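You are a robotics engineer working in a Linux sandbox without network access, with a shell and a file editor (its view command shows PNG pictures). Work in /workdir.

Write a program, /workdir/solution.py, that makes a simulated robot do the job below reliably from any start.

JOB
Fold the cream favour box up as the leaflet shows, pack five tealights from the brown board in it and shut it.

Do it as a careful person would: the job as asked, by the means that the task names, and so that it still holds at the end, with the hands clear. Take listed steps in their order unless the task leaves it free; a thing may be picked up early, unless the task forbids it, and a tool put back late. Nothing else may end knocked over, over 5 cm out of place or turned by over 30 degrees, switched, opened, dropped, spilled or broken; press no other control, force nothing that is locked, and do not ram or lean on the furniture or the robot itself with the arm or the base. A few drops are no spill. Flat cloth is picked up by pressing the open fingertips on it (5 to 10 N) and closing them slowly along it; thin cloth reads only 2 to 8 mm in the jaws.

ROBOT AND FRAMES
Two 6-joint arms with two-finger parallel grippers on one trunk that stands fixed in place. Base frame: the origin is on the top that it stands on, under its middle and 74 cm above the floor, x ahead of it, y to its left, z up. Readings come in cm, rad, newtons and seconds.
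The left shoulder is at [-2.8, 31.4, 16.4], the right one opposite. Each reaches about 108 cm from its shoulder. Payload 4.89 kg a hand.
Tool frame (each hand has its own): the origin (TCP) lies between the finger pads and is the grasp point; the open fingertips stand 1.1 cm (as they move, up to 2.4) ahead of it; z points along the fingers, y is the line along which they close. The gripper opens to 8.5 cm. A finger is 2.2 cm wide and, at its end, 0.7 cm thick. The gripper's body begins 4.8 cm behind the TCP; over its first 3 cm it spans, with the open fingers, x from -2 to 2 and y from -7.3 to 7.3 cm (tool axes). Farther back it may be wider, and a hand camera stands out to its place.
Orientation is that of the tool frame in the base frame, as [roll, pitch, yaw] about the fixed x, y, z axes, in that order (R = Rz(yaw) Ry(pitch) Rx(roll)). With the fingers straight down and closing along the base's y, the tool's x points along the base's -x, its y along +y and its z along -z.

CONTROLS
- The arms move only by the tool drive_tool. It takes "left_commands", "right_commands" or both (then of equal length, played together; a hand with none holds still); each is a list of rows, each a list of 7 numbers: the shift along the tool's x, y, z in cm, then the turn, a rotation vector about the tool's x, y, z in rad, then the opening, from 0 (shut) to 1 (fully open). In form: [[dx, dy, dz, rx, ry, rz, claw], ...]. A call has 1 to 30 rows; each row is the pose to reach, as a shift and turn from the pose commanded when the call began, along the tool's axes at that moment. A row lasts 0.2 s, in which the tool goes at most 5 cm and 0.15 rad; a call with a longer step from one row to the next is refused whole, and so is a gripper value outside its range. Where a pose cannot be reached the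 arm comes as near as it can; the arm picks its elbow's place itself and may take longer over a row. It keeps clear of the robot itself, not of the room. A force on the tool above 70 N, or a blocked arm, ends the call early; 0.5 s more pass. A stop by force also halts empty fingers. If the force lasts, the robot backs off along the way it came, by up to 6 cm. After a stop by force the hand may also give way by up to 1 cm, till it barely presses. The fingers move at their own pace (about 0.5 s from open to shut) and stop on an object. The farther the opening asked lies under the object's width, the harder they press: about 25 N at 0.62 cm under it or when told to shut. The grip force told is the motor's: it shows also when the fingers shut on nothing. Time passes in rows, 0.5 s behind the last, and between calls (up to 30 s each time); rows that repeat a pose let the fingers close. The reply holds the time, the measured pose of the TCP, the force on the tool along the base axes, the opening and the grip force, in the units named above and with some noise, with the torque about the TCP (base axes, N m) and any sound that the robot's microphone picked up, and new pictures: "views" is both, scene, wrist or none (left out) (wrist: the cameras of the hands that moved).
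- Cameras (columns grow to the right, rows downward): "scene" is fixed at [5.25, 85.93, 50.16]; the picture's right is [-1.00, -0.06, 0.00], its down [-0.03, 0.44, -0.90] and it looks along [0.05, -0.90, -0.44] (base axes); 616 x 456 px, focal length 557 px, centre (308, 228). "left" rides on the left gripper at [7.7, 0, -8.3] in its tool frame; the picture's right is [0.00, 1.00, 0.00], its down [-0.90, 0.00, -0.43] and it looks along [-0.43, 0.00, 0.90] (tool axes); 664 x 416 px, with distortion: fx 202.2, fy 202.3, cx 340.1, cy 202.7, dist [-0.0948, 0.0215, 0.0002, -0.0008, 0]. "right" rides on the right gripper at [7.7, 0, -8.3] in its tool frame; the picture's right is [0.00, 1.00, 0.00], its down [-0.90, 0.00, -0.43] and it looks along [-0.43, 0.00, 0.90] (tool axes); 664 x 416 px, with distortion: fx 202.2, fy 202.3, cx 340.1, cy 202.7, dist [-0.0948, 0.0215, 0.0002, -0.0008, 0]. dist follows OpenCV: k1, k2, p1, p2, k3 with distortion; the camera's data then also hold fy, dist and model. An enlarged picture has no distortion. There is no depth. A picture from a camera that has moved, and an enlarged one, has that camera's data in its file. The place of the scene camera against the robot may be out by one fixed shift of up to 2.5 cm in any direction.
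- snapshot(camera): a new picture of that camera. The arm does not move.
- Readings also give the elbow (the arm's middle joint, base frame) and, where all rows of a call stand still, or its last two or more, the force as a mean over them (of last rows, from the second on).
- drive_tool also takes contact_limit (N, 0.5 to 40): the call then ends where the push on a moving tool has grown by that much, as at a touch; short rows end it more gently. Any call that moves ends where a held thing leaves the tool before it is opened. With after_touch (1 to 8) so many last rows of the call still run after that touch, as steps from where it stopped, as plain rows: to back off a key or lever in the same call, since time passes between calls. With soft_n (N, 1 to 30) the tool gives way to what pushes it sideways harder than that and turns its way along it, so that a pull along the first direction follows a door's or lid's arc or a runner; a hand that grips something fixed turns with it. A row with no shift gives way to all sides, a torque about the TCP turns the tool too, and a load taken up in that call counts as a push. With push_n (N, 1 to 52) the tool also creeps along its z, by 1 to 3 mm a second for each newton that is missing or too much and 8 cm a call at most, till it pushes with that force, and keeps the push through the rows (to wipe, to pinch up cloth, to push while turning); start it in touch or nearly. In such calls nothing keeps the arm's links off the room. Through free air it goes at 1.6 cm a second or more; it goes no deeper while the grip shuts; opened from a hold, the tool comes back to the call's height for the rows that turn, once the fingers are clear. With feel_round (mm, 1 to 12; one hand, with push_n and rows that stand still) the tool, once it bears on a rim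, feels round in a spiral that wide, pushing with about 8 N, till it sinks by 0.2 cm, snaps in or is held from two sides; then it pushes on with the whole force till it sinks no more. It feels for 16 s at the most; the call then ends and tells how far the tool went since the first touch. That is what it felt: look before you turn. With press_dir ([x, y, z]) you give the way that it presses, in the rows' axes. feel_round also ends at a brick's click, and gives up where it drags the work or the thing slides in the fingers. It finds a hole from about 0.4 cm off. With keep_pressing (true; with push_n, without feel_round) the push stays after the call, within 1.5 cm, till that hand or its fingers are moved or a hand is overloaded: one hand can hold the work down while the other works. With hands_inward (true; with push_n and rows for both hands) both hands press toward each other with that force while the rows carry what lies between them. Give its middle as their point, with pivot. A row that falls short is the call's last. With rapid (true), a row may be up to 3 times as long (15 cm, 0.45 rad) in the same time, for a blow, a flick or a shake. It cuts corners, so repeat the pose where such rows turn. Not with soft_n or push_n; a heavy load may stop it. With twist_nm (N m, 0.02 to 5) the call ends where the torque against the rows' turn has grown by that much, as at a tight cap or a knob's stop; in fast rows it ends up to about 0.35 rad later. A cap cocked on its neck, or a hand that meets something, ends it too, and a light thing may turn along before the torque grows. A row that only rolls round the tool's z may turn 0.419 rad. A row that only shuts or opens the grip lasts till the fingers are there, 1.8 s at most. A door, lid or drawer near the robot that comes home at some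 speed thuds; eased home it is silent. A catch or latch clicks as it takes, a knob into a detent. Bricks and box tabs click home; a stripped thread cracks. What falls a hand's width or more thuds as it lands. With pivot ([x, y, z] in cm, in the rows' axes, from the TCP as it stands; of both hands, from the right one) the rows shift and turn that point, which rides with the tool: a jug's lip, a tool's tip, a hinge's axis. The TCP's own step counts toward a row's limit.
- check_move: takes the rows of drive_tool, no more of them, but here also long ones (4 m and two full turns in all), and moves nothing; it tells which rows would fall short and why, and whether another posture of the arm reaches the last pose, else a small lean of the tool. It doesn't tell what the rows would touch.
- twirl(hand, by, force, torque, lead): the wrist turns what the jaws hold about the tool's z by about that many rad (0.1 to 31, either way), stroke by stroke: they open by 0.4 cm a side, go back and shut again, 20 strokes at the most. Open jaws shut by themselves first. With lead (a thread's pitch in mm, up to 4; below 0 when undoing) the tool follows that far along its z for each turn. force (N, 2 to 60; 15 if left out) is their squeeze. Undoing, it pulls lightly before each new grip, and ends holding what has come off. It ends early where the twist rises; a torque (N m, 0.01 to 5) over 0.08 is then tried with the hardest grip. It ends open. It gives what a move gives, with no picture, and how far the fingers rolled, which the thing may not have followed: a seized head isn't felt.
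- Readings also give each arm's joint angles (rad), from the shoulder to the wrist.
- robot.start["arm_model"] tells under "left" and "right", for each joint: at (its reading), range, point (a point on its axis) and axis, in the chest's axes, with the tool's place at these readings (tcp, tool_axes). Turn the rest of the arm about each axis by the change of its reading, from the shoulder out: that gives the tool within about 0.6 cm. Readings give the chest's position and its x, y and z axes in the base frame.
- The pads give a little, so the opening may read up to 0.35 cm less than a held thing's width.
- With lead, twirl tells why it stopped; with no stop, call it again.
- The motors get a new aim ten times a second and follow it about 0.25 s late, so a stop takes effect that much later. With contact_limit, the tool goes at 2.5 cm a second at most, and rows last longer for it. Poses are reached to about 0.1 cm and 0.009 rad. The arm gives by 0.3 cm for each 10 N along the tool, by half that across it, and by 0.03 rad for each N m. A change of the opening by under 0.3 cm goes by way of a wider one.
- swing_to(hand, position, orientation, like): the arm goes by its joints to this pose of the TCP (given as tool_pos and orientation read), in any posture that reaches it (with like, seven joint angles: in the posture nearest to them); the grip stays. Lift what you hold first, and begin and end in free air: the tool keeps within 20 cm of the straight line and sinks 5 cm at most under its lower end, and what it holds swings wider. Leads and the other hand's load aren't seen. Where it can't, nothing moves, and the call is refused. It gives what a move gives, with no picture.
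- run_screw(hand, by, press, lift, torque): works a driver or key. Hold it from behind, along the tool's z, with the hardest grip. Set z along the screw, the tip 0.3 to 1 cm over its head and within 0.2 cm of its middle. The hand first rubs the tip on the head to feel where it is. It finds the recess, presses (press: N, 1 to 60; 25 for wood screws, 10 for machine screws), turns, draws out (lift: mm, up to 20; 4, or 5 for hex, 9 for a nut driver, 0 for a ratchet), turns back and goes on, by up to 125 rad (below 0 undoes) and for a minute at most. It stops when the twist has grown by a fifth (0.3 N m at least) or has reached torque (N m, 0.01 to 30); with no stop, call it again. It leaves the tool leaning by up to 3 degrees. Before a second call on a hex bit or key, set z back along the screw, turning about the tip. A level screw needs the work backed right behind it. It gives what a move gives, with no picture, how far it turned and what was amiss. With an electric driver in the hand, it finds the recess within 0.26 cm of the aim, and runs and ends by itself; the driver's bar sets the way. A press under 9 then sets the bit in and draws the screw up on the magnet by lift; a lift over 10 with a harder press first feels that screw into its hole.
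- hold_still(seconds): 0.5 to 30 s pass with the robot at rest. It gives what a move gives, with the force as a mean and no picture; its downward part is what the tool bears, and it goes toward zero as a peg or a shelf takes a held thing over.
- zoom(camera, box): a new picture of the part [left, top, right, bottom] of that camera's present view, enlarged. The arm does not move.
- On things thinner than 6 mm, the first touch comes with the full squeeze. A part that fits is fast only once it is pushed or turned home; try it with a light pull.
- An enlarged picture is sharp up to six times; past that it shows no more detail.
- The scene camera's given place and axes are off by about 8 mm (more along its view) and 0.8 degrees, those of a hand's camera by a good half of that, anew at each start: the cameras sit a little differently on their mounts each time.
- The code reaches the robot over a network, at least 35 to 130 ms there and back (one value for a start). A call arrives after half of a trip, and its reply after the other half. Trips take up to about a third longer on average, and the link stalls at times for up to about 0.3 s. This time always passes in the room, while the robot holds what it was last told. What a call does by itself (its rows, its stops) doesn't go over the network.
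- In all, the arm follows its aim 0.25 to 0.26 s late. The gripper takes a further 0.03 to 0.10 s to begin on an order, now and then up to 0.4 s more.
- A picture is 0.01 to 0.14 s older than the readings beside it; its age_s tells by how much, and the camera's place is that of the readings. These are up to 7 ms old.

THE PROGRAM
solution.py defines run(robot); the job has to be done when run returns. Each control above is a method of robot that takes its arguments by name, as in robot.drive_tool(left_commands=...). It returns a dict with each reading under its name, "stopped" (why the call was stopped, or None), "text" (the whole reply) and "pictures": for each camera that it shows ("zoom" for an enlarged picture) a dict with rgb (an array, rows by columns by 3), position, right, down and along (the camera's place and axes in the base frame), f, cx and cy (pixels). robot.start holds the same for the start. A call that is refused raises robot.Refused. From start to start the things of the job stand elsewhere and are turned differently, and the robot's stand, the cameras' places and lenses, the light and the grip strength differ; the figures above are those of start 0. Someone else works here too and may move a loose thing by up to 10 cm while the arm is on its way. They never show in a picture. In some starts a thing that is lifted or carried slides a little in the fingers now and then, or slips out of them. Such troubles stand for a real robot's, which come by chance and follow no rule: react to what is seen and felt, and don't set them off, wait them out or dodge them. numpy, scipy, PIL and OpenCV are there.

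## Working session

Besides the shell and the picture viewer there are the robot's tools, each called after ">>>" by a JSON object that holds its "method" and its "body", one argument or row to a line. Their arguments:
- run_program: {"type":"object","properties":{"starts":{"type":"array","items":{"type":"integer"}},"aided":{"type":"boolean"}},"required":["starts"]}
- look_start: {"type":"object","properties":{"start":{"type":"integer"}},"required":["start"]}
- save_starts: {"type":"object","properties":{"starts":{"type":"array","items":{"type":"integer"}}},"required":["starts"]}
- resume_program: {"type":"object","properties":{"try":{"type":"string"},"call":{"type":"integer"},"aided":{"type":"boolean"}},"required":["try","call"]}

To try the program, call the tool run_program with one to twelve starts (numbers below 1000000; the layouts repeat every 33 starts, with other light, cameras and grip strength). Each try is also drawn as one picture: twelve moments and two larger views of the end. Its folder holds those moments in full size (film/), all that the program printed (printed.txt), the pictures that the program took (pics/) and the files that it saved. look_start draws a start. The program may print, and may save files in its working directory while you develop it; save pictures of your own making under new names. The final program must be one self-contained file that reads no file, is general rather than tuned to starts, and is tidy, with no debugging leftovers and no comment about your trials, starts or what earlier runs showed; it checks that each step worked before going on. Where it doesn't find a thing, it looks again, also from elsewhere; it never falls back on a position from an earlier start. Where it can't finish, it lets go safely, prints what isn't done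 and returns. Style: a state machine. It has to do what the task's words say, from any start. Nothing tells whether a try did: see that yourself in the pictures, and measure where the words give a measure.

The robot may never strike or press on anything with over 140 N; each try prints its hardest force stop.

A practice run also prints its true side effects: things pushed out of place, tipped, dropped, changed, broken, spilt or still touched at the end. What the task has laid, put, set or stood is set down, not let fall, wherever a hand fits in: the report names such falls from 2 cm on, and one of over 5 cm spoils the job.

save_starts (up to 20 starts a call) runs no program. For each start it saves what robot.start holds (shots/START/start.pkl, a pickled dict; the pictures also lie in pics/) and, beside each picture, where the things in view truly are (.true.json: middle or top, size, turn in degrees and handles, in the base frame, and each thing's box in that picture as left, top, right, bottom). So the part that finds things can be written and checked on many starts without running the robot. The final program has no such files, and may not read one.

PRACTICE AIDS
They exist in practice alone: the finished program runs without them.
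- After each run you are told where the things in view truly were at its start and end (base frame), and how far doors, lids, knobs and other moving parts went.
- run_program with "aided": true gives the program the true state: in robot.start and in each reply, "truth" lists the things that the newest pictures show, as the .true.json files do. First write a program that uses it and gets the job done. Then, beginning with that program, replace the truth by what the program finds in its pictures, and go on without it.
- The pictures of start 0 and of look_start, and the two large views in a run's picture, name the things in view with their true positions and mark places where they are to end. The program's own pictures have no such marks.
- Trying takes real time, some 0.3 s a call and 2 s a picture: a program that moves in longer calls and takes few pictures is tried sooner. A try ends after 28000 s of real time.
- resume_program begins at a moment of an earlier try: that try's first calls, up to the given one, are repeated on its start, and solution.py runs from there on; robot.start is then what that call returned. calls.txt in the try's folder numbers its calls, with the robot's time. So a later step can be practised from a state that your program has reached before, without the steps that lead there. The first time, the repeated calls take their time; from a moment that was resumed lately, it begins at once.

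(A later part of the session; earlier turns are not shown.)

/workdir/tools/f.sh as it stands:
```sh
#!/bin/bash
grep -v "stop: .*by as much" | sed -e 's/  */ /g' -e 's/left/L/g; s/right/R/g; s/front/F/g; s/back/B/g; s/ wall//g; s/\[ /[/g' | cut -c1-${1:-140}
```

```bash
cd /workdir && for d in runs/053_*; do echo "== $d"; grep -E "TROUBLE|END|!!|BADPOSE|note:" $d/log.txt | cut -c1-220; done
```

```text
== runs/053_start339
   note: heard: click, click
[238] t=512.1 cpu=23 real=503 v36 right [19.5  11.95  8.12] e=[0.2  0.05 0.12] q=0.82 front wall=90/90 wall top=90/80!! inner wall=90/99!!
[248] t=536.3 cpu=24 real=520 v38 left [20.94  1.22 26.32] e=[-0.16  0.02  0.32] q=0.64 wall top=90/80!! inner wall=90/99!!
[272] t=599.0 cpu=26 real=569 v41 left [21.16  1.37 26.08] e=[0.06 0.17 0.08] q=0.62 wall top=90/80!! inner wall=90/99!! back wall=0/-0 lid=0 left wing=96
[281] t=618.6 cpu=27 real=583 v43 left [15.19 -1.52  2.43] e=[-0.11  0.08  0.43] q=0.88 wall top=90/80!! inner wall=90/99!!
[304] t=673.9 cpu=29 real=627 v46 left [15.17 -1.59  2.3 ] e=[-0.13  0.11  0.3 ] q=0.98 wall top=90/80!! inner wall=90/99!! back wall=0/-0 lid=0 flap=77
[315] t=703.0 cpu=32 real=649 v48 right [15.16 14.93 80.45] e=[-0.04  0.13  0.45] q=0.75 wall top=90/80!! inner wall=90/99!!
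[325] t=729.1 cpu=34 real=670 v50 left [ 18.14  24.19 116.62] e=[-0.06  0.09  0.62] q=0.70 wall top=90/80!! inner wall=90/99!!
[349] t=784.0 cpu=36 real=715 v53 left [ 18.29  24.09 116.53] e=[-0.01 -0.01 -0.47] q=0.66 wall top=90/80!! inner wall=90/99!! back wall=0/-0 lid=0 right wing=97
[369] t=820.2 cpu=37 real=744 v55 right [ 18.33  24.13 116.78] e=[ 0.03  0.03 -0.22] q=0.71 wall top=90/80!! inner wall=90/99!!
TROUBLE a tealight has moved
[388] t=874.3 cpu=63 real=824 v56 right [ 18.36  24.15 117.03] e=[0.06 0.05 0.03] q=0.67 wall top=90/80!! inner wall=90/99!! back wall=0/0 lid=0
[406] t=902.6 cpu=63 real=851 v58 right [ 18.39  24.15 116.97] e=[ 0.09  0.05 -0.03] q=0.69 wall top=90/80!! inner wall=90/99!!
[423] t=928.3 cpu=64 real=876 v60 right [ 18.37  24.13 116.95] e=[ 0.07  0.03 -0.05] q=0.66 wall top=90/80!! inner wall=90/99!!
[444] t=967.6 cpu=65 real=915 v62 right [ 18.34  24.15 116.97] e=[ 0.04  0.05 -0.03] q=0.66 wall top=90/80!! inner wall=90/99!!
[463] t=1003.0 cpu=65 real=952 v64 left [ 18.12  24.29 116.88] e=[-0.18  0.19 -0.12] q=0.68 wall top=90/80!! inner wall=90/99!!
[473] t=1028.6 cpu=67 real=984 v66 left [21.28  0.63 15.53] e=[0.08 0.13 0.53] q=0.88 wall top=90/81!! inner wall=90/99!!
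[527] t=1148.2 cpu=69 real=1108 v76 left [21.26  0.42 16.85] e=[-0.14  0.02 -0.15] q=1.02 back wall=89 lid=88/95 flap=59/84!!
END [] [527] t=1148.2 cpu=69 real=1108 {'left side': 1, 'right side': 1, 'left front ear': 1, 'right front ear': 1, 'left back ear': 1, 'right back ear': 1, 'inner wall': 1, 'left wing': 1, 'flap': 1, 'right wing': 1, 't
== runs/053_start352
   note: heard: click, click
[262] t=608.2 cpu=26 real=573 v40 right [   5.83   18.36 -293.76] e=[ 0.13 -0.04  0.24] q=0.71 front wall=90/90 wall top=90/80!! inner wall=90/99!! right front ear=90/90
[272] t=632.1 cpu=27 real=590 v42 right [  18.12    4.99 -347.86] e=[ 0.12 -0.01  0.14] q=0.89 wall top=90/80!! inner wall=90/99!!
[296] t=688.7 cpu=29 real=635 v45 left [  18.29    5.2  -347.42] e=[0.09 0.1  0.58] q=0.86 wall top=90/80!! inner wall=90/99!! back wall=0/-0 lid=0 left wing=96
[305] t=709.1 cpu=30 real=649 v47 left [  16.94    0.62 -329.27] e=[ 0.04  0.02 -0.27] q=0.58 wall top=90/80!! inner wall=90/99!!
[329] t=766.5 cpu=33 real=699 v50 right [  16.94    0.48 -329.73] e=[ 0.14 -0.02 -0.73] q=0.57 wall top=90/80!! inner wall=90/99!! back wall=0/-0 lid=0 right wing=96
[351] t=818.0 cpu=35 real=743 v53 left [  16.9     0.65 -329.01] e=[ 0.1   0.05 -0.01] q=0.61 wall top=90/80!! inner wall=90/99!! back wall=0 lid=0 flap=77
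[369] t=845.4 cpu=35 real=765 v55 right [  16.96    0.58 -329.47] e=[ 0.16 -0.02 -0.47] q=0.57 wall top=90/80!! inner wall=90/99!!
[386] t=874.5 cpu=36 real=788 v57 right [  16.96    0.58 -329.12] e=[ 0.16 -0.02 -0.12] q=0.63 wall top=90/80!! inner wall=90/99!!
[404] t=902.5 cpu=37 real=811 v59 right [  16.75    0.39 -329.65] e=[ 0.15 -0.01 -0.65] q=0.61 wall top=90/80!! inner wall=90/99!!
[421] t=930.7 cpu=37 real=838 v61 right [  16.76    0.39 -329.48] e=[ 0.16 -0.01 -0.48] q=0.64 wall top=90/80!! inner wall=90/99!!
[440] t=961.1 cpu=38 real=867 v63 left [  16.62    0.42 -329.5 ] e=[ 0.02  0.02 -0.5 ] q=0.60 wall top=90/80!! inner wall=90/99!!
END [] [505] t=1109.8 cpu=43 real=1038 {'right side': 1, 'left side': 1, 'left front ear': 1, 'right back ear': 1, 'right front ear': 1, 'left back ear': 1, 'inner wall': 1, 'left wing': 1, 'right wing': 1, 'flap': 1, 'b
== runs/053_start358
   note: heard: click, click
[248] t=556.3 cpu=35 real=548 v38 right [  5.93  12.7  136.07] e=[-0.07 -0.    0.07] q=0.63 front wall=90/90 wall top=90/80!! inner wall=90/99!!
[259] t=589.6 cpu=41 real=575 v40 left [  7.31  15.91 106.06] e=[-0.09  0.01  0.06] q=0.79 wall top=90/80!! inner wall=90/99!!
[268] t=614.0 cpu=46 real=598 v42 left [ 14.74  17.44 171.78] e=[-0.06 -0.06 -0.22] q=0.88 wall top=90/80!! inner wall=90/99!!
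[290] t=660.6 cpu=48 real=639 v45 right [ 14.72  17.67 171.19] e=[-0.18  0.17  0.19] q=0.93 wall top=90/80!! inner wall=90/99!! back wall=0/-0 lid=0 flap=74
[302] t=695.1 cpu=51 real=663 v47 left [ 12.96  17.4  111.19] e=[-0.14 -0.1   0.19] q=0.78 wall top=90/80!! inner wall=90/99!!
[311] t=714.6 cpu=52 real=679 v49 left [12.98 14.39 75.2 ] e=[-0.12 -0.01  0.2 ] q=0.78 wall top=90/80!! inner wall=90/99!!
[321] t=738.9 cpu=54 real=698 v51 right [17.52 -0.53 15.72] e=[-0.08  0.07 -0.28] q=0.88 wall top=90/80!! inner wall=90/99!!
[344] t=791.9 cpu=56 real=744 v54 left [17.6  -0.53 15.6 ] e=[-0.1   0.07  0.6 ] q=0.88 wall top=90/80!! inner wall=90/99!! back wall=0/-0 lid=0 left wing=97
[356] t=824.1 cpu=59 real=768 v56 right [17.67 17.38 99.51] e=[-0.13  0.08  0.51] q=0.87 wall top=90/80!! inner wall=90/99!!
[378] t=873.4 cpu=61 real=812 v59 left [17.78 17.43 99.59] e=[-0.02  0.03 -0.41] q=0.92 wall top=90/81!! inner wall=90/99!! back wall=0/-0 lid=0 right wing=98
TROUBLE a tealight has moved
[397] t=928.3 cpu=86 real=879 v60 right [17.68 17.57 99.79] e=[-0.12  0.17 -0.21] q=0.94 wall top=90/81!! inner wall=90/99!! back wall=0/-0 lid=0
[414] t=954.6 cpu=87 real=904 v62 right [17.74 17.57 99.8 ] e=[-0.06  0.17 -0.2 ] q=0.85 wall top=90/81!! inner wall=90/99!!
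[433] t=988.3 cpu=87 real=937 v64 right [17.65 17.42 99.64] e=[-0.15  0.02 -0.36] q=0.90 wall top=90/81!! inner wall=90/98!!
[451] t=1023.4 cpu=88 real=972 v66 left [17.8  17.41 99.66] e=[ 0.    0.01 -0.34] q=0.93 wall top=90/81!! inner wall=90/98!!
[469] t=1052.1 cpu=88 real=1002 v68 left [17.74 17.39 99.63] e=[-0.06 -0.01 -0.37] q=0.92 wall top=90/81!! inner wall=90/98!!
[488] t=1091.6 cpu=89 real=1039 v70 left [17.72 17.31 99.81] e=[-0.08 -0.09 -0.19] q=0.85 wall top=90/81!! inner wall=90/98!!
[500] t=1124.2 cpu=91 real=1069 v72 right [14.89  3.82 27.85] e=[-0.11  0.12 -0.15] q=0.70 wall top=90/81!! inner wall=90/98!!
[510] t=1146.8 cpu=92 real=1090 v74 left [16.52 -2.15 15.97] e=[ 0.02  0.05 -0.03] q=0.91 wall top=90/81!! inner wall=90/98!!
END [] [577] t=1297.5 cpu=96 real=1233 {'left side': 1, 'right side': 1, 'right front ear': 1, 'left front ear': 1, 'left back ear': 1, 'right back ear': 1, 'inner wall': 1, 'flap': 1, 'left wing': 1, 'right wing': 1, 't
== runs/053_start366
   note: heard: click, click
[243] t=546.8 cpu=21 real=528 v36 right [  23.23   12.82 -348.64] e=[-0.07  0.02  0.36] q=0.82 front wall=90/90 wall top=90/81!! inner wall=90/99!!
[253] t=571.7 cpu=22 real=547 v38 left [  23.08    2.16 -307.04] e=[-0.12 -0.04 -0.04] q=0.47 wall top=90/81!! inner wall=90/98!!
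[274] t=617.6 cpu=24 real=585 v41 right [  22.9     1.83 -307.58] e=[-0.2  -0.07  0.42] q=0.54 wall top=90/81!! back wall=0/-0 lid=0/0 right wing=94/94
[298] t=677.5 cpu=26 real=630 v44 left [  23.03    1.61 -308.53] e=[0.03 0.01 0.47] q=0.59 wall top=90/81!! inner wall=90/98!! back wall=0/-0 lid=0 flap=74
[307] t=698.6 cpu=27 real=646 v46 left [  22.97    0.11 -368.57] e=[-0.13  0.01  0.43] q=1.01 wall top=90/81!! inner wall=90/98!!
[330] t=750.3 cpu=29 real=688 v49 left [  23.19    0.1  -368.71] e=[ 0.09 -0.1   0.29] q=1.06 wall top=90/81!! inner wall=90/98!! back wall=0/-0 lid=0 left wing=97
[348] t=780.4 cpu=30 real=710 v51 right [  23.05    0.2  -368.87] e=[-0.05 -0.    0.13] q=1.05 wall top=90/81!! inner wall=90/98!!
[366] t=811.5 cpu=30 real=734 v53 right [  22.97    0.12 -368.76] e=[-0.13 -0.08  0.24] q=1.01 wall top=90/81!! inner wall=90/98!!
[383] t=840.7 cpu=31 real=757 v55 right [  22.98    0.12 -368.73] e=[-0.12 -0.08  0.27] q=1.03 wall top=90/81!! inner wall=90/98!!
TROUBLE a tealight has moved
[400] t=895.7 cpu=57 real=837 v56 right [23.06  0.18 -8.88] e=[-0.04 -0.02  0.12] q=1.06 wall top=90/81!! inner wall=90/98!! back wall=0/0 lid=0
[418] t=927.5 cpu=57 real=866 v58 right [23.01  0.15 -8.72] e=[-0.09 -0.05  0.28] q=1.02 wall top=90/81!! inner wall=90/98!!
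[436] t=958.0 cpu=58 real=894 v60 left [23.15  0.08 -8.74] e=[ 0.05 -0.12  0.26] q=0.99 wall top=90/81!! inner wall=90/98!!
END [] [490] t=1088.2 cpu=61 real=1041 {'left side': 1, 'right side': 1, 'left front ear': 1, 'right front ear': 1, 'right back ear': 1, 'left back ear': 1, 'inner wall': 1, 'right wing': 1, 'flap': 1, 'left wing': 1, 't
== runs/053_start368
   note: heard: click, click
[250] t=536.0 cpu=21 real=525 v38 left [ 22.54  21.88 130.62] e=[-0.06 -0.12 -0.38] q=0.52 front wall=90/90 wall top=90/80!! inner wall=90/99!!
[274] t=591.7 cpu=23 real=571 v41 left [ 22.62  21.89 130.72] e=[-0.08 -0.11 -0.28] q=0.53 wall top=90/80!! inner wall=90/99!! back wall=0/-0 lid=0 right wing=97
[283] t=614.0 cpu=25 real=587 v43 left [21.21 17.35 82.75] e=[-0.09 -0.05 -0.25] q=0.79 wall top=90/80!! inner wall=90/99!!
[294] t=643.2 cpu=26 real=609 v45 right [22.7   8.04 -1.33] e=[ 0.1  -0.06 -0.33] q=0.90 wall top=90/80!! inner wall=90/99!!
[317] t=694.7 cpu=28 real=652 v48 left [22.8   8.11 -1.56] e=[0.   0.01 0.44] q=1.02 wall top=90/80!! inner wall=90/99!! back wall=0/-0 lid=0 left wing=98
[340] t=749.3 cpu=30 real=697 v51 left [22.92  8.   -1.14] e=[ 0.02  0.   -0.14] q=1.04 wall top=90/80!! inner wall=90/99!! back wall=0 lid=0 flap=76
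[359] t=779.5 cpu=30 real=720 v53 right [23.01  8.   -1.05] e=[ 0.11  0.   -0.05] q=1.03 wall top=90/80!! inner wall=90/99!!
[376] t=804.1 cpu=31 real=740 v55 right [22.64  7.94 -1.19] e=[-0.26 -0.06 -0.19] q=1.02 wall top=90/80!! inner wall=90/99!!
[394] t=833.5 cpu=31 real=763 v57 right [22.92  8.11 -0.93] e=[0.02 0.11 0.07] q=0.99 wall top=90/80!! inner wall=90/99!!
[412] t=863.1 cpu=32 real=786 v59 right [22.99  8.02 -1.03] e=[ 0.09  0.02 -0.03] q=1.00 wall top=90/80!! inner wall=90/99!!
[429] t=885.3 cpu=32 real=804 v61 right [22.98  8.04 -0.86] e=[0.08 0.04 0.14] q=1.02 wall top=90/80!! inner wall=90/99!!
[451] t=931.5 cpu=34 real=858 v64 left [23.11  7.9  -0.28] e=[ 0.01  0.   -0.28] q=0.99 wall top=90/81!! back wall=28/27
[485] t=1011.0 cpu=35 real=942 v71 left [23.15  8.48 -0.55] e=[-0.05  0.58  0.45] BADPOSE q=0.96 back wall=95/88 lid=81/95!! flap=61/84!! right back ear=135
END [] [485] t=1011.0 cpu=35 real=942 {'right side': 1, 'left side': 1, 'left front ear': 1, 'right front ear': 1, 'right back ear': 1, 'left back ear': 1, 'inner wall': 1, 'right wing': 1, 'left wing': 1, 'flap': 1, 'ba
== runs/053_start371
   note: heard: click, click
[493] t=1053.0 cpu=52 real=1034 v73 left [  19.78    5.67 -302.14] e=[-0.02 -0.13 -0.14] q=0.65 back wall=89/88 lid=88/94 flap=58/86!!
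END [] [493] t=1053.0 cpu=53 real=1034 {'left side': 1, 'right side': 1, 'left front ear': 1, 'right front ear': 1, 'right back ear': 1, 'left back ear': 1, 'inner wall': 1, 'left wing': 1, 'right wing': 1, 'flap': 1, 'b
== runs/053_start373
   note: heard: click, click
[248] t=560.6 cpu=27 real=551 v38 right [17.24 12.19  2.63] e=[-0.06 -0.11 -0.37] q=0.90 front wall=90/90 wall top=90/81!! inner wall=90/98
[258] t=583.7 cpu=28 real=569 v40 left [17.35 -2.92  2.5 ] e=[ 0.05 -0.02  0.5 ] q=0.86 wall top=90/81!!
[281] t=637.1 cpu=30 real=614 v43 left [17.1  -2.98  1.77] e=[-0.1  -0.08 -0.23] q=0.91 wall top=90/81!! back wall=0/-0 lid=0 left wing=95
[305] t=698.2 cpu=32 real=662 v46 left [17.24 -2.89  1.77] e=[ 0.04  0.01 -0.23] q=0.99 wall top=90/81!! back wall=0 lid=0 flap=78
[318] t=733.8 cpu=35 real=692 v48 right [17.15 19.53 98.01] e=[-0.05  0.03  0.01] q=0.83 wall top=90/81!!
[328] t=760.5 cpu=38 real=713 v50 left [ 20.16  25.43 145.83] e=[ 0.06 -0.17 -0.17] q=0.61 wall top=90/81!!
[352] t=818.1 cpu=40 real=761 v53 left [ 20.18  25.54 145.84] e=[-0.12 -0.06 -0.16] q=0.61 wall top=90/82!! back wall=0 lid=0 right wing=95
[370] t=849.2 cpu=40 real=785 v55 right [ 20.17  25.66 145.9 ] e=[-0.13  0.06 -0.1 ] q=0.55 wall top=90/82!!
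[388] t=878.4 cpu=41 real=808 v57 right [ 20.06  25.64 145.93] e=[-0.24  0.04 -0.07] q=0.58 wall top=90/82!!
[405] t=905.9 cpu=41 real=830 v59 right [ 20.15  25.66 145.89] e=[-0.15  0.06 -0.11] q=0.57 wall top=90/82!!
[424] t=936.8 cpu=42 real=861 v61 right [ 20.05  25.63 145.92] e=[-0.25  0.03 -0.08] q=0.60 wall top=90/82!!
[443] t=977.7 cpu=43 real=900 v63 left [ 20.34  25.46 145.88] e=[ 0.04 -0.14 -0.12] q=0.56 wall top=90/82!!
[453] t=1003.3 cpu=46 real=930 v65 left [17.22  7.21 49.76] e=[-0.18 -0.09 -0.24] q=0.54 wall top=90/82!!
[463] t=1034.1 cpu=51 real=970 v67 left [ 20.18  14.72 169.11] e=[-0.12 -0.08  0.11] q=0.99 wall top=90/82!!
[484] t=1077.8 cpu=52 real=1030 v70 right [ 20.06  14.75 169.01] e=[-0.14  0.05  0.01] q=0.89 wall top=90/82!! back wall=27/27
END [] [517] t=1153.6 cpu=53 real=1112 {'left side': 1, 'right side': 1, 'left front ear': 1, 'right back ear': 1, 'right front ear': 1, 'left back ear': 1, 'inner wall': 1, 'left wing': 1, 'flap': 1, 'right wing': 1, 'b
== runs/053_start375
   note: heard: click, click
[252] t=534.9 cpu=26 real=540 v38 left [ 19.86  14.53 165.07] e=[0.16 0.03 0.07] q=0.88 front wall=90/90 wall top=90/81!! inner wall=90/98!!
[275] t=585.6 cpu=27 real=583 v41 right [ 19.86  14.66 164.91] e=[ 0.16  0.06 -0.09] q=0.88 wall top=90/81!! inner wall=90/98!! back wall=0/-0 lid=0 left wing=98
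[298] t=641.1 cpu=29 real=632 v44 right [ 19.92  14.55 164.93] e=[ 0.22 -0.15 -0.07] q=0.90 wall top=90/81!! inner wall=90/98!! back wall=0/-0 lid=0 flap=75
[310] t=677.0 cpu=30 real=662 v46 left [20.16 -6.6  15.2 ] e=[0.16 0.1  0.2 ] q=0.89 wall top=90/81!!
[333] t=727.5 cpu=32 real=709 v49 left [20.21 -6.53 15.5 ] e=[0.21 0.07 0.5 ] q=0.94 wall top=90/81!! back wall=0/-0 lid=0 right wing=96
[351] t=755.4 cpu=33 real=734 v51 left [20.23 -6.55 15.46] e=[0.23 0.05 0.46] q=0.96 wall top=90/81!!
TROUBLE a tealight has moved
[368] t=806.8 cpu=59 real=815 v52 left [20.02 -6.61 15.41] e=[ 0.02 -0.01  0.41] q=0.86 wall top=90/81!! back wall=0/0 lid=0
[386] t=833.4 cpu=60 real=842 v54 left [20.21 -6.54 15.46] e=[0.21 0.06 0.46] q=0.95 wall top=90/81!!
[403] t=855.7 cpu=60 real=866 v56 left [20.23 -6.54 15.48] e=[0.23 0.06 0.48] q=0.94 wall top=90/81!!
[420] t=880.2 cpu=61 real=891 v58 left [20.01 -6.58 15.41] e=[0.01 0.02 0.41] q=0.88 wall top=90/81!!
[439] t=910.0 cpu=61 real=925 v60 left [20.21 -6.5  15.48] e=[0.21 0.1  0.48] q=0.94 wall top=90/81!!
[448] t=927.7 cpu=63 real=946 v62 left [18.97 -1.9   9.89] e=[ 0.27  0.1  -0.11] q=0.97 wall top=90/81!!
END [] [501] t=1039.5 cpu=65 real=1075 {'left side': 1, 'right side': 1, 'left front ear': 1, 'left back ear': 1, 'right back ear': 1, 'right front ear': 1, 'inner wall': 1, 'left wing': 1, 'flap': 1, 'right wing': 1, 't
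== runs/053_start376
TROUBLE stopped in row 1 (left hand): the force on the tool passed its limit at 70 N (the readings are from after the stop); the commanded pose is now the measured one
TROUBLE stopped in row 1 (left hand): the force on the tool passed its limit at 70 N (the readings are from after the stop); the commanded pose is now the measured one
TROUBLE stopped in row 1 (left hand): the force on the tool passed its limit at 70 N (the readings are from after the stop); the commanded pose is now the measured one
   note: heard: click, click
[308] t=629.4 cpu=43 real=627 v44 left [ 22.67  17.84 166.08] e=[ 0.07 -0.16  0.08] q=0.83 front wall=90/90 wall top=90/80!! inner wall=90/99!!
[330] t=675.3 cpu=45 real=668 v47 right [ 22.63  17.75 165.83] e=[ 0.03 -0.25 -0.17] q=0.88 wall top=90/80!! inner wall=90/99!! back wall=0/-0 lid=0 left wing=99
[342] t=707.4 cpu=48 real=693 v49 left [22.64  5.63 63.81] e=[ 0.04 -0.07 -0.19] q=0.69 wall top=90/80!! inner wall=90/99!!
[364] t=756.6 cpu=50 real=736 v52 right [22.53  5.34 63.19] e=[ 0.03 -0.16  0.19] q=0.63 wall top=90/81!! back wall=0/-0 lid=0/0 right wing=98/98
[386] t=805.8 cpu=53 real=782 v55 left [22.63  5.27 62.66] e=[ 0.03 -0.03 -0.34] q=0.71 wall top=90/81!! inner wall=90/98!! back wall=0 lid=0 flap=79
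[404] t=834.0 cpu=53 real=804 v57 right [22.36  5.22 62.41] e=[-0.24 -0.08 -0.59] q=0.65 wall top=90/81!! inner wall=90/98!!
[422] t=862.8 cpu=53 real=826 v59 right [22.33  5.22 62.42] e=[-0.27 -0.08 -0.58] q=0.65 wall top=90/81!! inner wall=90/98!!
[440] t=890.6 cpu=54 real=853 v61 right [22.52  5.3  62.65] e=[-0.08 -0.   -0.35] q=0.68 wall top=90/81!! inner wall=90/98!!
[457] t=914.8 cpu=54 real=879 v63 right [22.54  5.3  62.63] e=[-0.06  0.   -0.37] q=0.68 wall top=90/81!! inner wall=90/98!!
[476] t=944.6 cpu=55 real=908 v65 left [22.55  5.24 62.46] e=[-0.05 -0.06 -0.54] q=0.65 wall top=90/81!! inner wall=90/98!!
[486] t=967.3 cpu=57 real=932 v67 right [22.51 -2.32 14.45] e=[ 0.01 -0.12 -0.55] q=0.95 wall top=90/81!! inner wall=90/98!!
[507] t=1007.1 cpu=58 real=987 v70 left [22.7  -2.27 14.81] e=[ 0.   -0.07 -0.19] q=0.94 wall top=90/82!! back wall=26/27
[540] t=1079.9 cpu=59 real=1071 v77 left [22.69 -2.4  14.73] e=[-0.11  0.   -0.27] q=1.02 back wall=89/88 lid=88/93 flap=89/87 left wing=89/98!! right wing=89
END [] [540] t=1079.9 cpu=59 real=1071 {'left side': 1, 'right side': 1, 'left front ear': 4, 'troubles': 3, 'right front ear': 1, 'left back ear': 1, 'right back ear': 1, 'inner wall': 1, 'left wing': 1, 'right wing': 1
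== runs/053_start378
   note: heard: click, click
[234] t=495.6 cpu=22 real=492 v36 right [22.39 14.18 17.78] e=[-0.01 -0.02 -0.22] q=0.72 front wall=90/90 wall top=90/81!! inner wall=90/98!! right front ear=90/90
[244] t=519.1 cpu=23 real=509 v38 left [24.08  5.36 59.97] e=[-0.02  0.06 -0.03] q=0.55 wall top=90/81!! inner wall=90/98!!
[266] t=566.9 cpu=26 real=548 v41 right [23.98  4.77 58.96] e=[-0.02 -0.13 -0.04] q=0.58 wall top=90/81!! inner wall=90/98!! back wall=0/-0 lid=0/-0 right wing=97/96
[288] t=619.4 cpu=27 real=592 v44 left [24.19  4.97 59.78] e=[-0.01  0.07  0.78] q=0.65 wall top=90/81!! inner wall=90/98!! back wall=0/-0 lid=0 flap=79
[297] t=638.4 cpu=28 real=606 v46 left [22.77  3.5   5.81] e=[-0.03 -0.   -0.19] q=0.91 wall top=90/81!! inner wall=90/98!!
[320] t=690.7 cpu=31 real=650 v49 left [22.82  3.59  5.36] e=[0.12 0.09 0.36] q=0.96 wall top=90/81!! inner wall=90/98!! back wall=0/-0 lid=0 left wing=98
[339] t=721.5 cpu=31 real=673 v51 right [22.74  3.46  5.1 ] e=[ 0.04 -0.14  0.1 ] q=0.99 wall top=90/81!! inner wall=90/98!!
[356] t=746.0 cpu=32 real=693 v53 right [22.73  3.5   5.05] e=[ 0.03 -0.1   0.05] q=1.00 wall top=90/81!! inner wall=90/98!!
[373] t=773.5 cpu=32 real=715 v55 right [22.76  3.47  5.05] e=[ 0.06 -0.13  0.05] q=0.97 wall top=90/81!! inner wall=90/98!!
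[391] t=801.1 cpu=33 real=739 v57 right [22.72  3.52  4.98] e=[ 0.02 -0.08 -0.02] q=1.01 wall top=90/81!! inner wall=90/98!!
[409] t=830.1 cpu=34 real=761 v59 left [22.82  3.61  5.35] e=[0.12 0.11 0.35] q=0.94 wall top=90/81!! inner wall=90/98!!
[431] t=879.2 cpu=35 real=805 v62 left [23.05  3.54  6.02] e=[0.15 0.04 0.02] q=0.92 wall top=90/81!! back wall=25/25
[465] t=956.5 cpu=38 real=886 v69 left [22.98  3.52  5.72] e=[-0.12  0.02  0.72] q=1.23 wall top=90/82!! back wall=89/88 lid=87/92 flap=89/87 left wing=89/96 right wing=89
END [] [465] t=956.5 cpu=38 real=886 {'left side': 1, 'right side': 1, 'left front ear': 1, 'right front ear': 1, 'right back ear': 1, 'left back ear': 1, 'inner wall': 1, 'right wing': 1, 'flap': 1, 'left wing': 1, 'bac
== runs/053_start383
   note: heard: click, click
[231] t=506.8 cpu=22 real=529 v34 right [ 26.68  -6.21 -51.43] e=[-0.02  0.09 -0.43] q=0.60 front wall=90/90 wall top=90/81!! inner wall=90/98!! right front ear=90/90
[241] t=531.8 cpu=23 real=550 v36 right [  22.09   -4.44 -152.74] e=[-0.01  0.06  0.26] q=0.64 wall top=90/81!! inner wall=90/98!!
[264] t=581.7 cpu=26 real=596 v39 right [  22.16   -4.62 -152.48] e=[-0.04 -0.02  0.52] q=0.67 wall top=90/81!! inner wall=90/98!! back wall=0/-0 lid=0 right wing=94
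[286] t=631.4 cpu=28 real=641 v42 left [  21.97   -4.67 -152.11] e=[-0.13 -0.07  0.89] q=0.69 wall top=90/81!! inner wall=90/98!! back wall=0/-0 lid=0 flap=79
[296] t=656.7 cpu=28 real=659 v44 left [  23.45   -0.21 -205.67] e=[-0.15 -0.01  0.33] q=0.79 wall top=90/81!! inner wall=90/98!! flap=73
[320] t=714.8 cpu=31 real=711 v47 left [  23.26    0.03 -205.45] e=[-0.14  0.03  0.55] q=0.75 wall top=90/81!! inner wall=90/98!! back wall=0/-0 lid=0 left wing=95
[338] t=748.7 cpu=31 real=737 v49 right [  23.24    0.14 -205.4 ] e=[-0.16  0.14  0.6 ] q=0.78 wall top=90/81!! inner wall=90/98!!
TROUBLE a tealight has moved
[358] t=808.2 cpu=58 real=808 v50 right [ 23.26   0.15 154.68] e=[-0.14  0.15  0.68] q=0.77 wall top=90/81!! inner wall=90/98!! back wall=0 lid=0
[376] t=836.5 cpu=58 real=831 v52 right [ 23.26   0.12 154.47] e=[-0.14  0.12  0.47] q=0.83 wall top=90/81!! inner wall=90/98!!
[393] t=859.5 cpu=58 real=856 v54 right [ 23.25   0.18 154.72] e=[-0.15  0.18  0.72] q=0.74 wall top=90/81!! inner wall=90/98!!
[410] t=883.5 cpu=59 real=883 v56 right [ 23.28   0.15 154.5 ] e=[-0.12  0.15  0.5 ] q=0.85 wall top=90/81!! inner wall=90/98!!
[429] t=910.3 cpu=59 real=910 v58 right [ 23.24   0.16 154.67] e=[-0.16  0.16  0.67] q=0.73 wall top=90/81!! inner wall=90/98!!
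END [] [484] t=1039.6 cpu=63 real=1069 {'right side': 1, 'left side': 1, 'left front ear': 1, 'right front ear': 1, 'left back ear': 1, 'right back ear': 1, 'inner wall': 1, 'right wing': 1, 'flap': 1, 'left wing': 1, 't
== runs/053_start386
   note: heard: click, click
[231] t=507.3 cpu=18 real=534 v34 right [21.81  9.65 15.32] e=[-0.19  0.05  0.32] q=0.82 front wall=90/90 wall top=90/81!! inner wall=90/98!!
[254] t=558.6 cpu=20 real=581 v37 left [21.84  9.7  14.42] e=[-0.06 -0.    0.42] q=0.90 wall top=90/81!! inner wall=90/98!! back wall=0/-0 lid=0 left wing=97
[276] t=608.5 cpu=22 real=624 v40 right [21.86  9.83 14.38] e=[-0.04  0.13  0.38] q=0.88 wall top=90/81!! inner wall=90/98!! back wall=0/-0 lid=0 right wing=97
[286] t=634.4 cpu=22 real=643 v42 left [23.5  -0.89 50.46] e=[-0.1  -0.09 -0.54] q=0.54 wall top=90/81!! inner wall=90/98!!
[310] t=691.5 cpu=24 real=694 v45 left [23.42 -0.97 50.19] e=[-0.18 -0.07  0.19] q=0.55 wall top=90/81!! inner wall=90/98!! back wall=0/-0 lid=0 flap=76
[328] t=718.8 cpu=25 real=716 v47 left [23.42 -0.96 50.21] e=[-0.18 -0.06  0.21] q=0.56 wall top=90/81!! inner wall=90/98!!
[346] t=748.6 cpu=25 real=740 v49 left [23.46 -0.95 50.11] e=[-0.14 -0.05  0.11] q=0.51 wall top=90/81!! inner wall=90/98!!
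[363] t=771.0 cpu=26 real=760 v51 left [23.41 -0.97 50.22] e=[-0.19 -0.07  0.22] q=0.57 wall top=90/81!! inner wall=90/98!!
[380] t=796.0 cpu=26 real=782 v53 left [23.47 -0.95 50.12] e=[-0.13 -0.05  0.12] q=0.54 wall top=90/81!! inner wall=90/98!!
[398] t=821.3 cpu=27 real=803 v55 left [23.37 -0.91 50.22] e=[-0.23 -0.01  0.22] q=0.58 wall top=90/81!! inner wall=90/98!!
END [] [451] t=941.5 cpu=30 real=943 {'left side': 1, 'right side': 1, 'left front ear': 1, 'right front ear': 1, 'right back ear': 1, 'left back ear': 1, 'inner wall': 1, 'left wing': 1, 'right wing': 1, 'flap': 1, 'bac
```

```bash
cd /workdir && grep -n -B14 -A10 TROUBLE runs/053_start376/log.txt | tools/f.sh 170 | head -75
```

```text
37- [71] preload f [10.9 -0.3 2.6] w 0.0 z 0.15 hf 38.0 
38- [72] stroke 2 f [11.8 1.6 8.4] w 0.0 z 3.24 hf 37.7 
39- [74] over f [2.1 -0.5 6.3] w 0.0 z 2.12 hf 38.6 
40-== inspect [76] t=173.0 cpu=12 real=189
41-[79] t=178.4 cpu=12 real=194 v9 L [15. 1.86 96.55] e=[0. -0.04 -0.45] q=0.79 R side=92/92 R F ear=-31/-32 R B ear=-32/-32
42- still leaflet 0.41 0.96
43- still board 0.49 0.78
44-== turn_ear [79] t=178.4 cpu=12 real=194
45- plan L F ear 2.5 1 [0. 0. -7.99 0.61 3.14 -4.5 0.29 -0.27 149.5 ]
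46- confirm v10 d=[-0.02 0. 0.02] q=0.73 e=[-0.01 -0.03 -0.43]
48- touch -0.025877615429943157 [-0.4 0.1 0.5]
49- confirm v11 d=[-0.09 -0.08 -0.43] q=0.57 e=[-0.1 -0.21 -0.86]
50- stop: stopped in row 1 (L hand): the force on the tool passed its limit at 70 N (the readings are from after the stop); the commanded pose is now the measured one | [
51:TROUBLE stopped in row 1 (L hand): the force on the tool passed its limit at 70 N (the readings are from after the stop); the commanded pose is now the measured one
52-== recover [91] t=193.2 cpu=12 real=210
53-== survey [94] t=198.1 cpu=12 real=214
54- found leaflet [44.29 0.92 -84.79] [0.86 0.93]
55- found board [16.32 -21.48 87.92] [0.77 0.92]
56- found box [14.99 1.84 96.39]
57-== inspect [102] t=212.3 cpu=19 real=236
58-[104] t=221.8 cpu=19 real=243 v12 R [14.92 1.84 95.93] e=[-0.08 -0.06 -0.07] q=0.81 L side=91/90 L F ear=-27/-29
59-== turn_ear [104] t=221.8 cpu=19 real=243
60- plan L F ear 2.4 1 [0. 0. -4.76 0. 4.17 -3.57 0.18 -0.6 -180. ]
61- confirm v13 d=[0.06 0.04 -0.11] q=0.69 e=[-0.01 -0.02 -0.19]
63- touch -0.1159827627765917 [0. 0. 0.7]
64- confirm v14 d=[-0.07 -0.16 -0.39] q=0.68 e=[-0.08 -0.18 -0.58]
65- stop: stopped in row 1 (L hand): the force on the tool passed its limit at 70 N (the readings are from after the stop); the commanded pose is now the measured one | [
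66:TROUBLE stopped in row 1 (L hand): the force on the tool passed its limit at 70 N (the readings are from after the stop); the commanded pose is now the measured one
67-== recover [116] t=237.9 cpu=20 real=260
68-== survey [119] t=242.8 cpu=20 real=264
69- found leaflet [44.55 0.52 -84.08] [0.81 0.95]
70- found board [16.27 -21.33 86.97] [0.78 0.91]
71- found box [15.2 1.73 95.06]
72-== inspect [127] t=256.6 cpu=26 real=283
73-[129] t=265.9 cpu=26 real=289 v15 R [14.9 1.75 95.37] e=[-0.1 -0.15 -0.63] q=0.84 L side=91/90 L F ear=-27/-28
74-== turn_ear [129] t=265.9 cpu=26 real=289
75- plan L F ear 2.5 1 [0. 0. -9.44 0.47 2.51 -2.21 0.3 -0. -166.36]
76- confirm v16 d=[0.08 -0. 0. ] q=0.74 e=[-0.02 -0.15 -0.63]
78- touch -0.06784084639797316 [0.6 0.6 0.7]
79- confirm v17 d=[-0.1 -0.1 -0.43] q=0.64 e=[-0.12 -0.15 -1.06]
80- stop: stopped in row 1 (L hand): the force on the tool passed its limit at 70 N (the readings are from after the stop); the commanded pose is now the measured one | [
81:TROUBLE stopped in row 1 (L hand): the force on the tool passed its limit at 70 N (the readings are from after the stop); the commanded pose is now the measured one
82-== recover [142] t=284.2 cpu=27 real=308
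83-== survey [145] t=289.1 cpu=27 real=313
84- found leaflet [44.34 0.71 -84.54] [0.87 0.93]
85- found board [16.22 -21.41 -92.4 ] [0.79 0.92]
86- found box [15.26 1.62 94.17]
87-== inspect [153] t=302.3 cpu=35 real=334
88-[155] t=313.1 cpu=35 real=341 v18 R [14.91 1.56 94.7 ] e=[-0.09 -0.14 -0.3 ] q=0.82 L side=91/90 L F ear=-24/-26
89-== turn_ear [155] t=313.1 cpu=35 real=341
90- plan L F ear 2.5 1 [0. 0. -2.34 0. 4.47 -1.64 0.24 0.05 -173.14]
91- confirm v19 d=[0.09 0.01 0.07] q=0.78 e=[-0.01 -0.12 -0.22]
```

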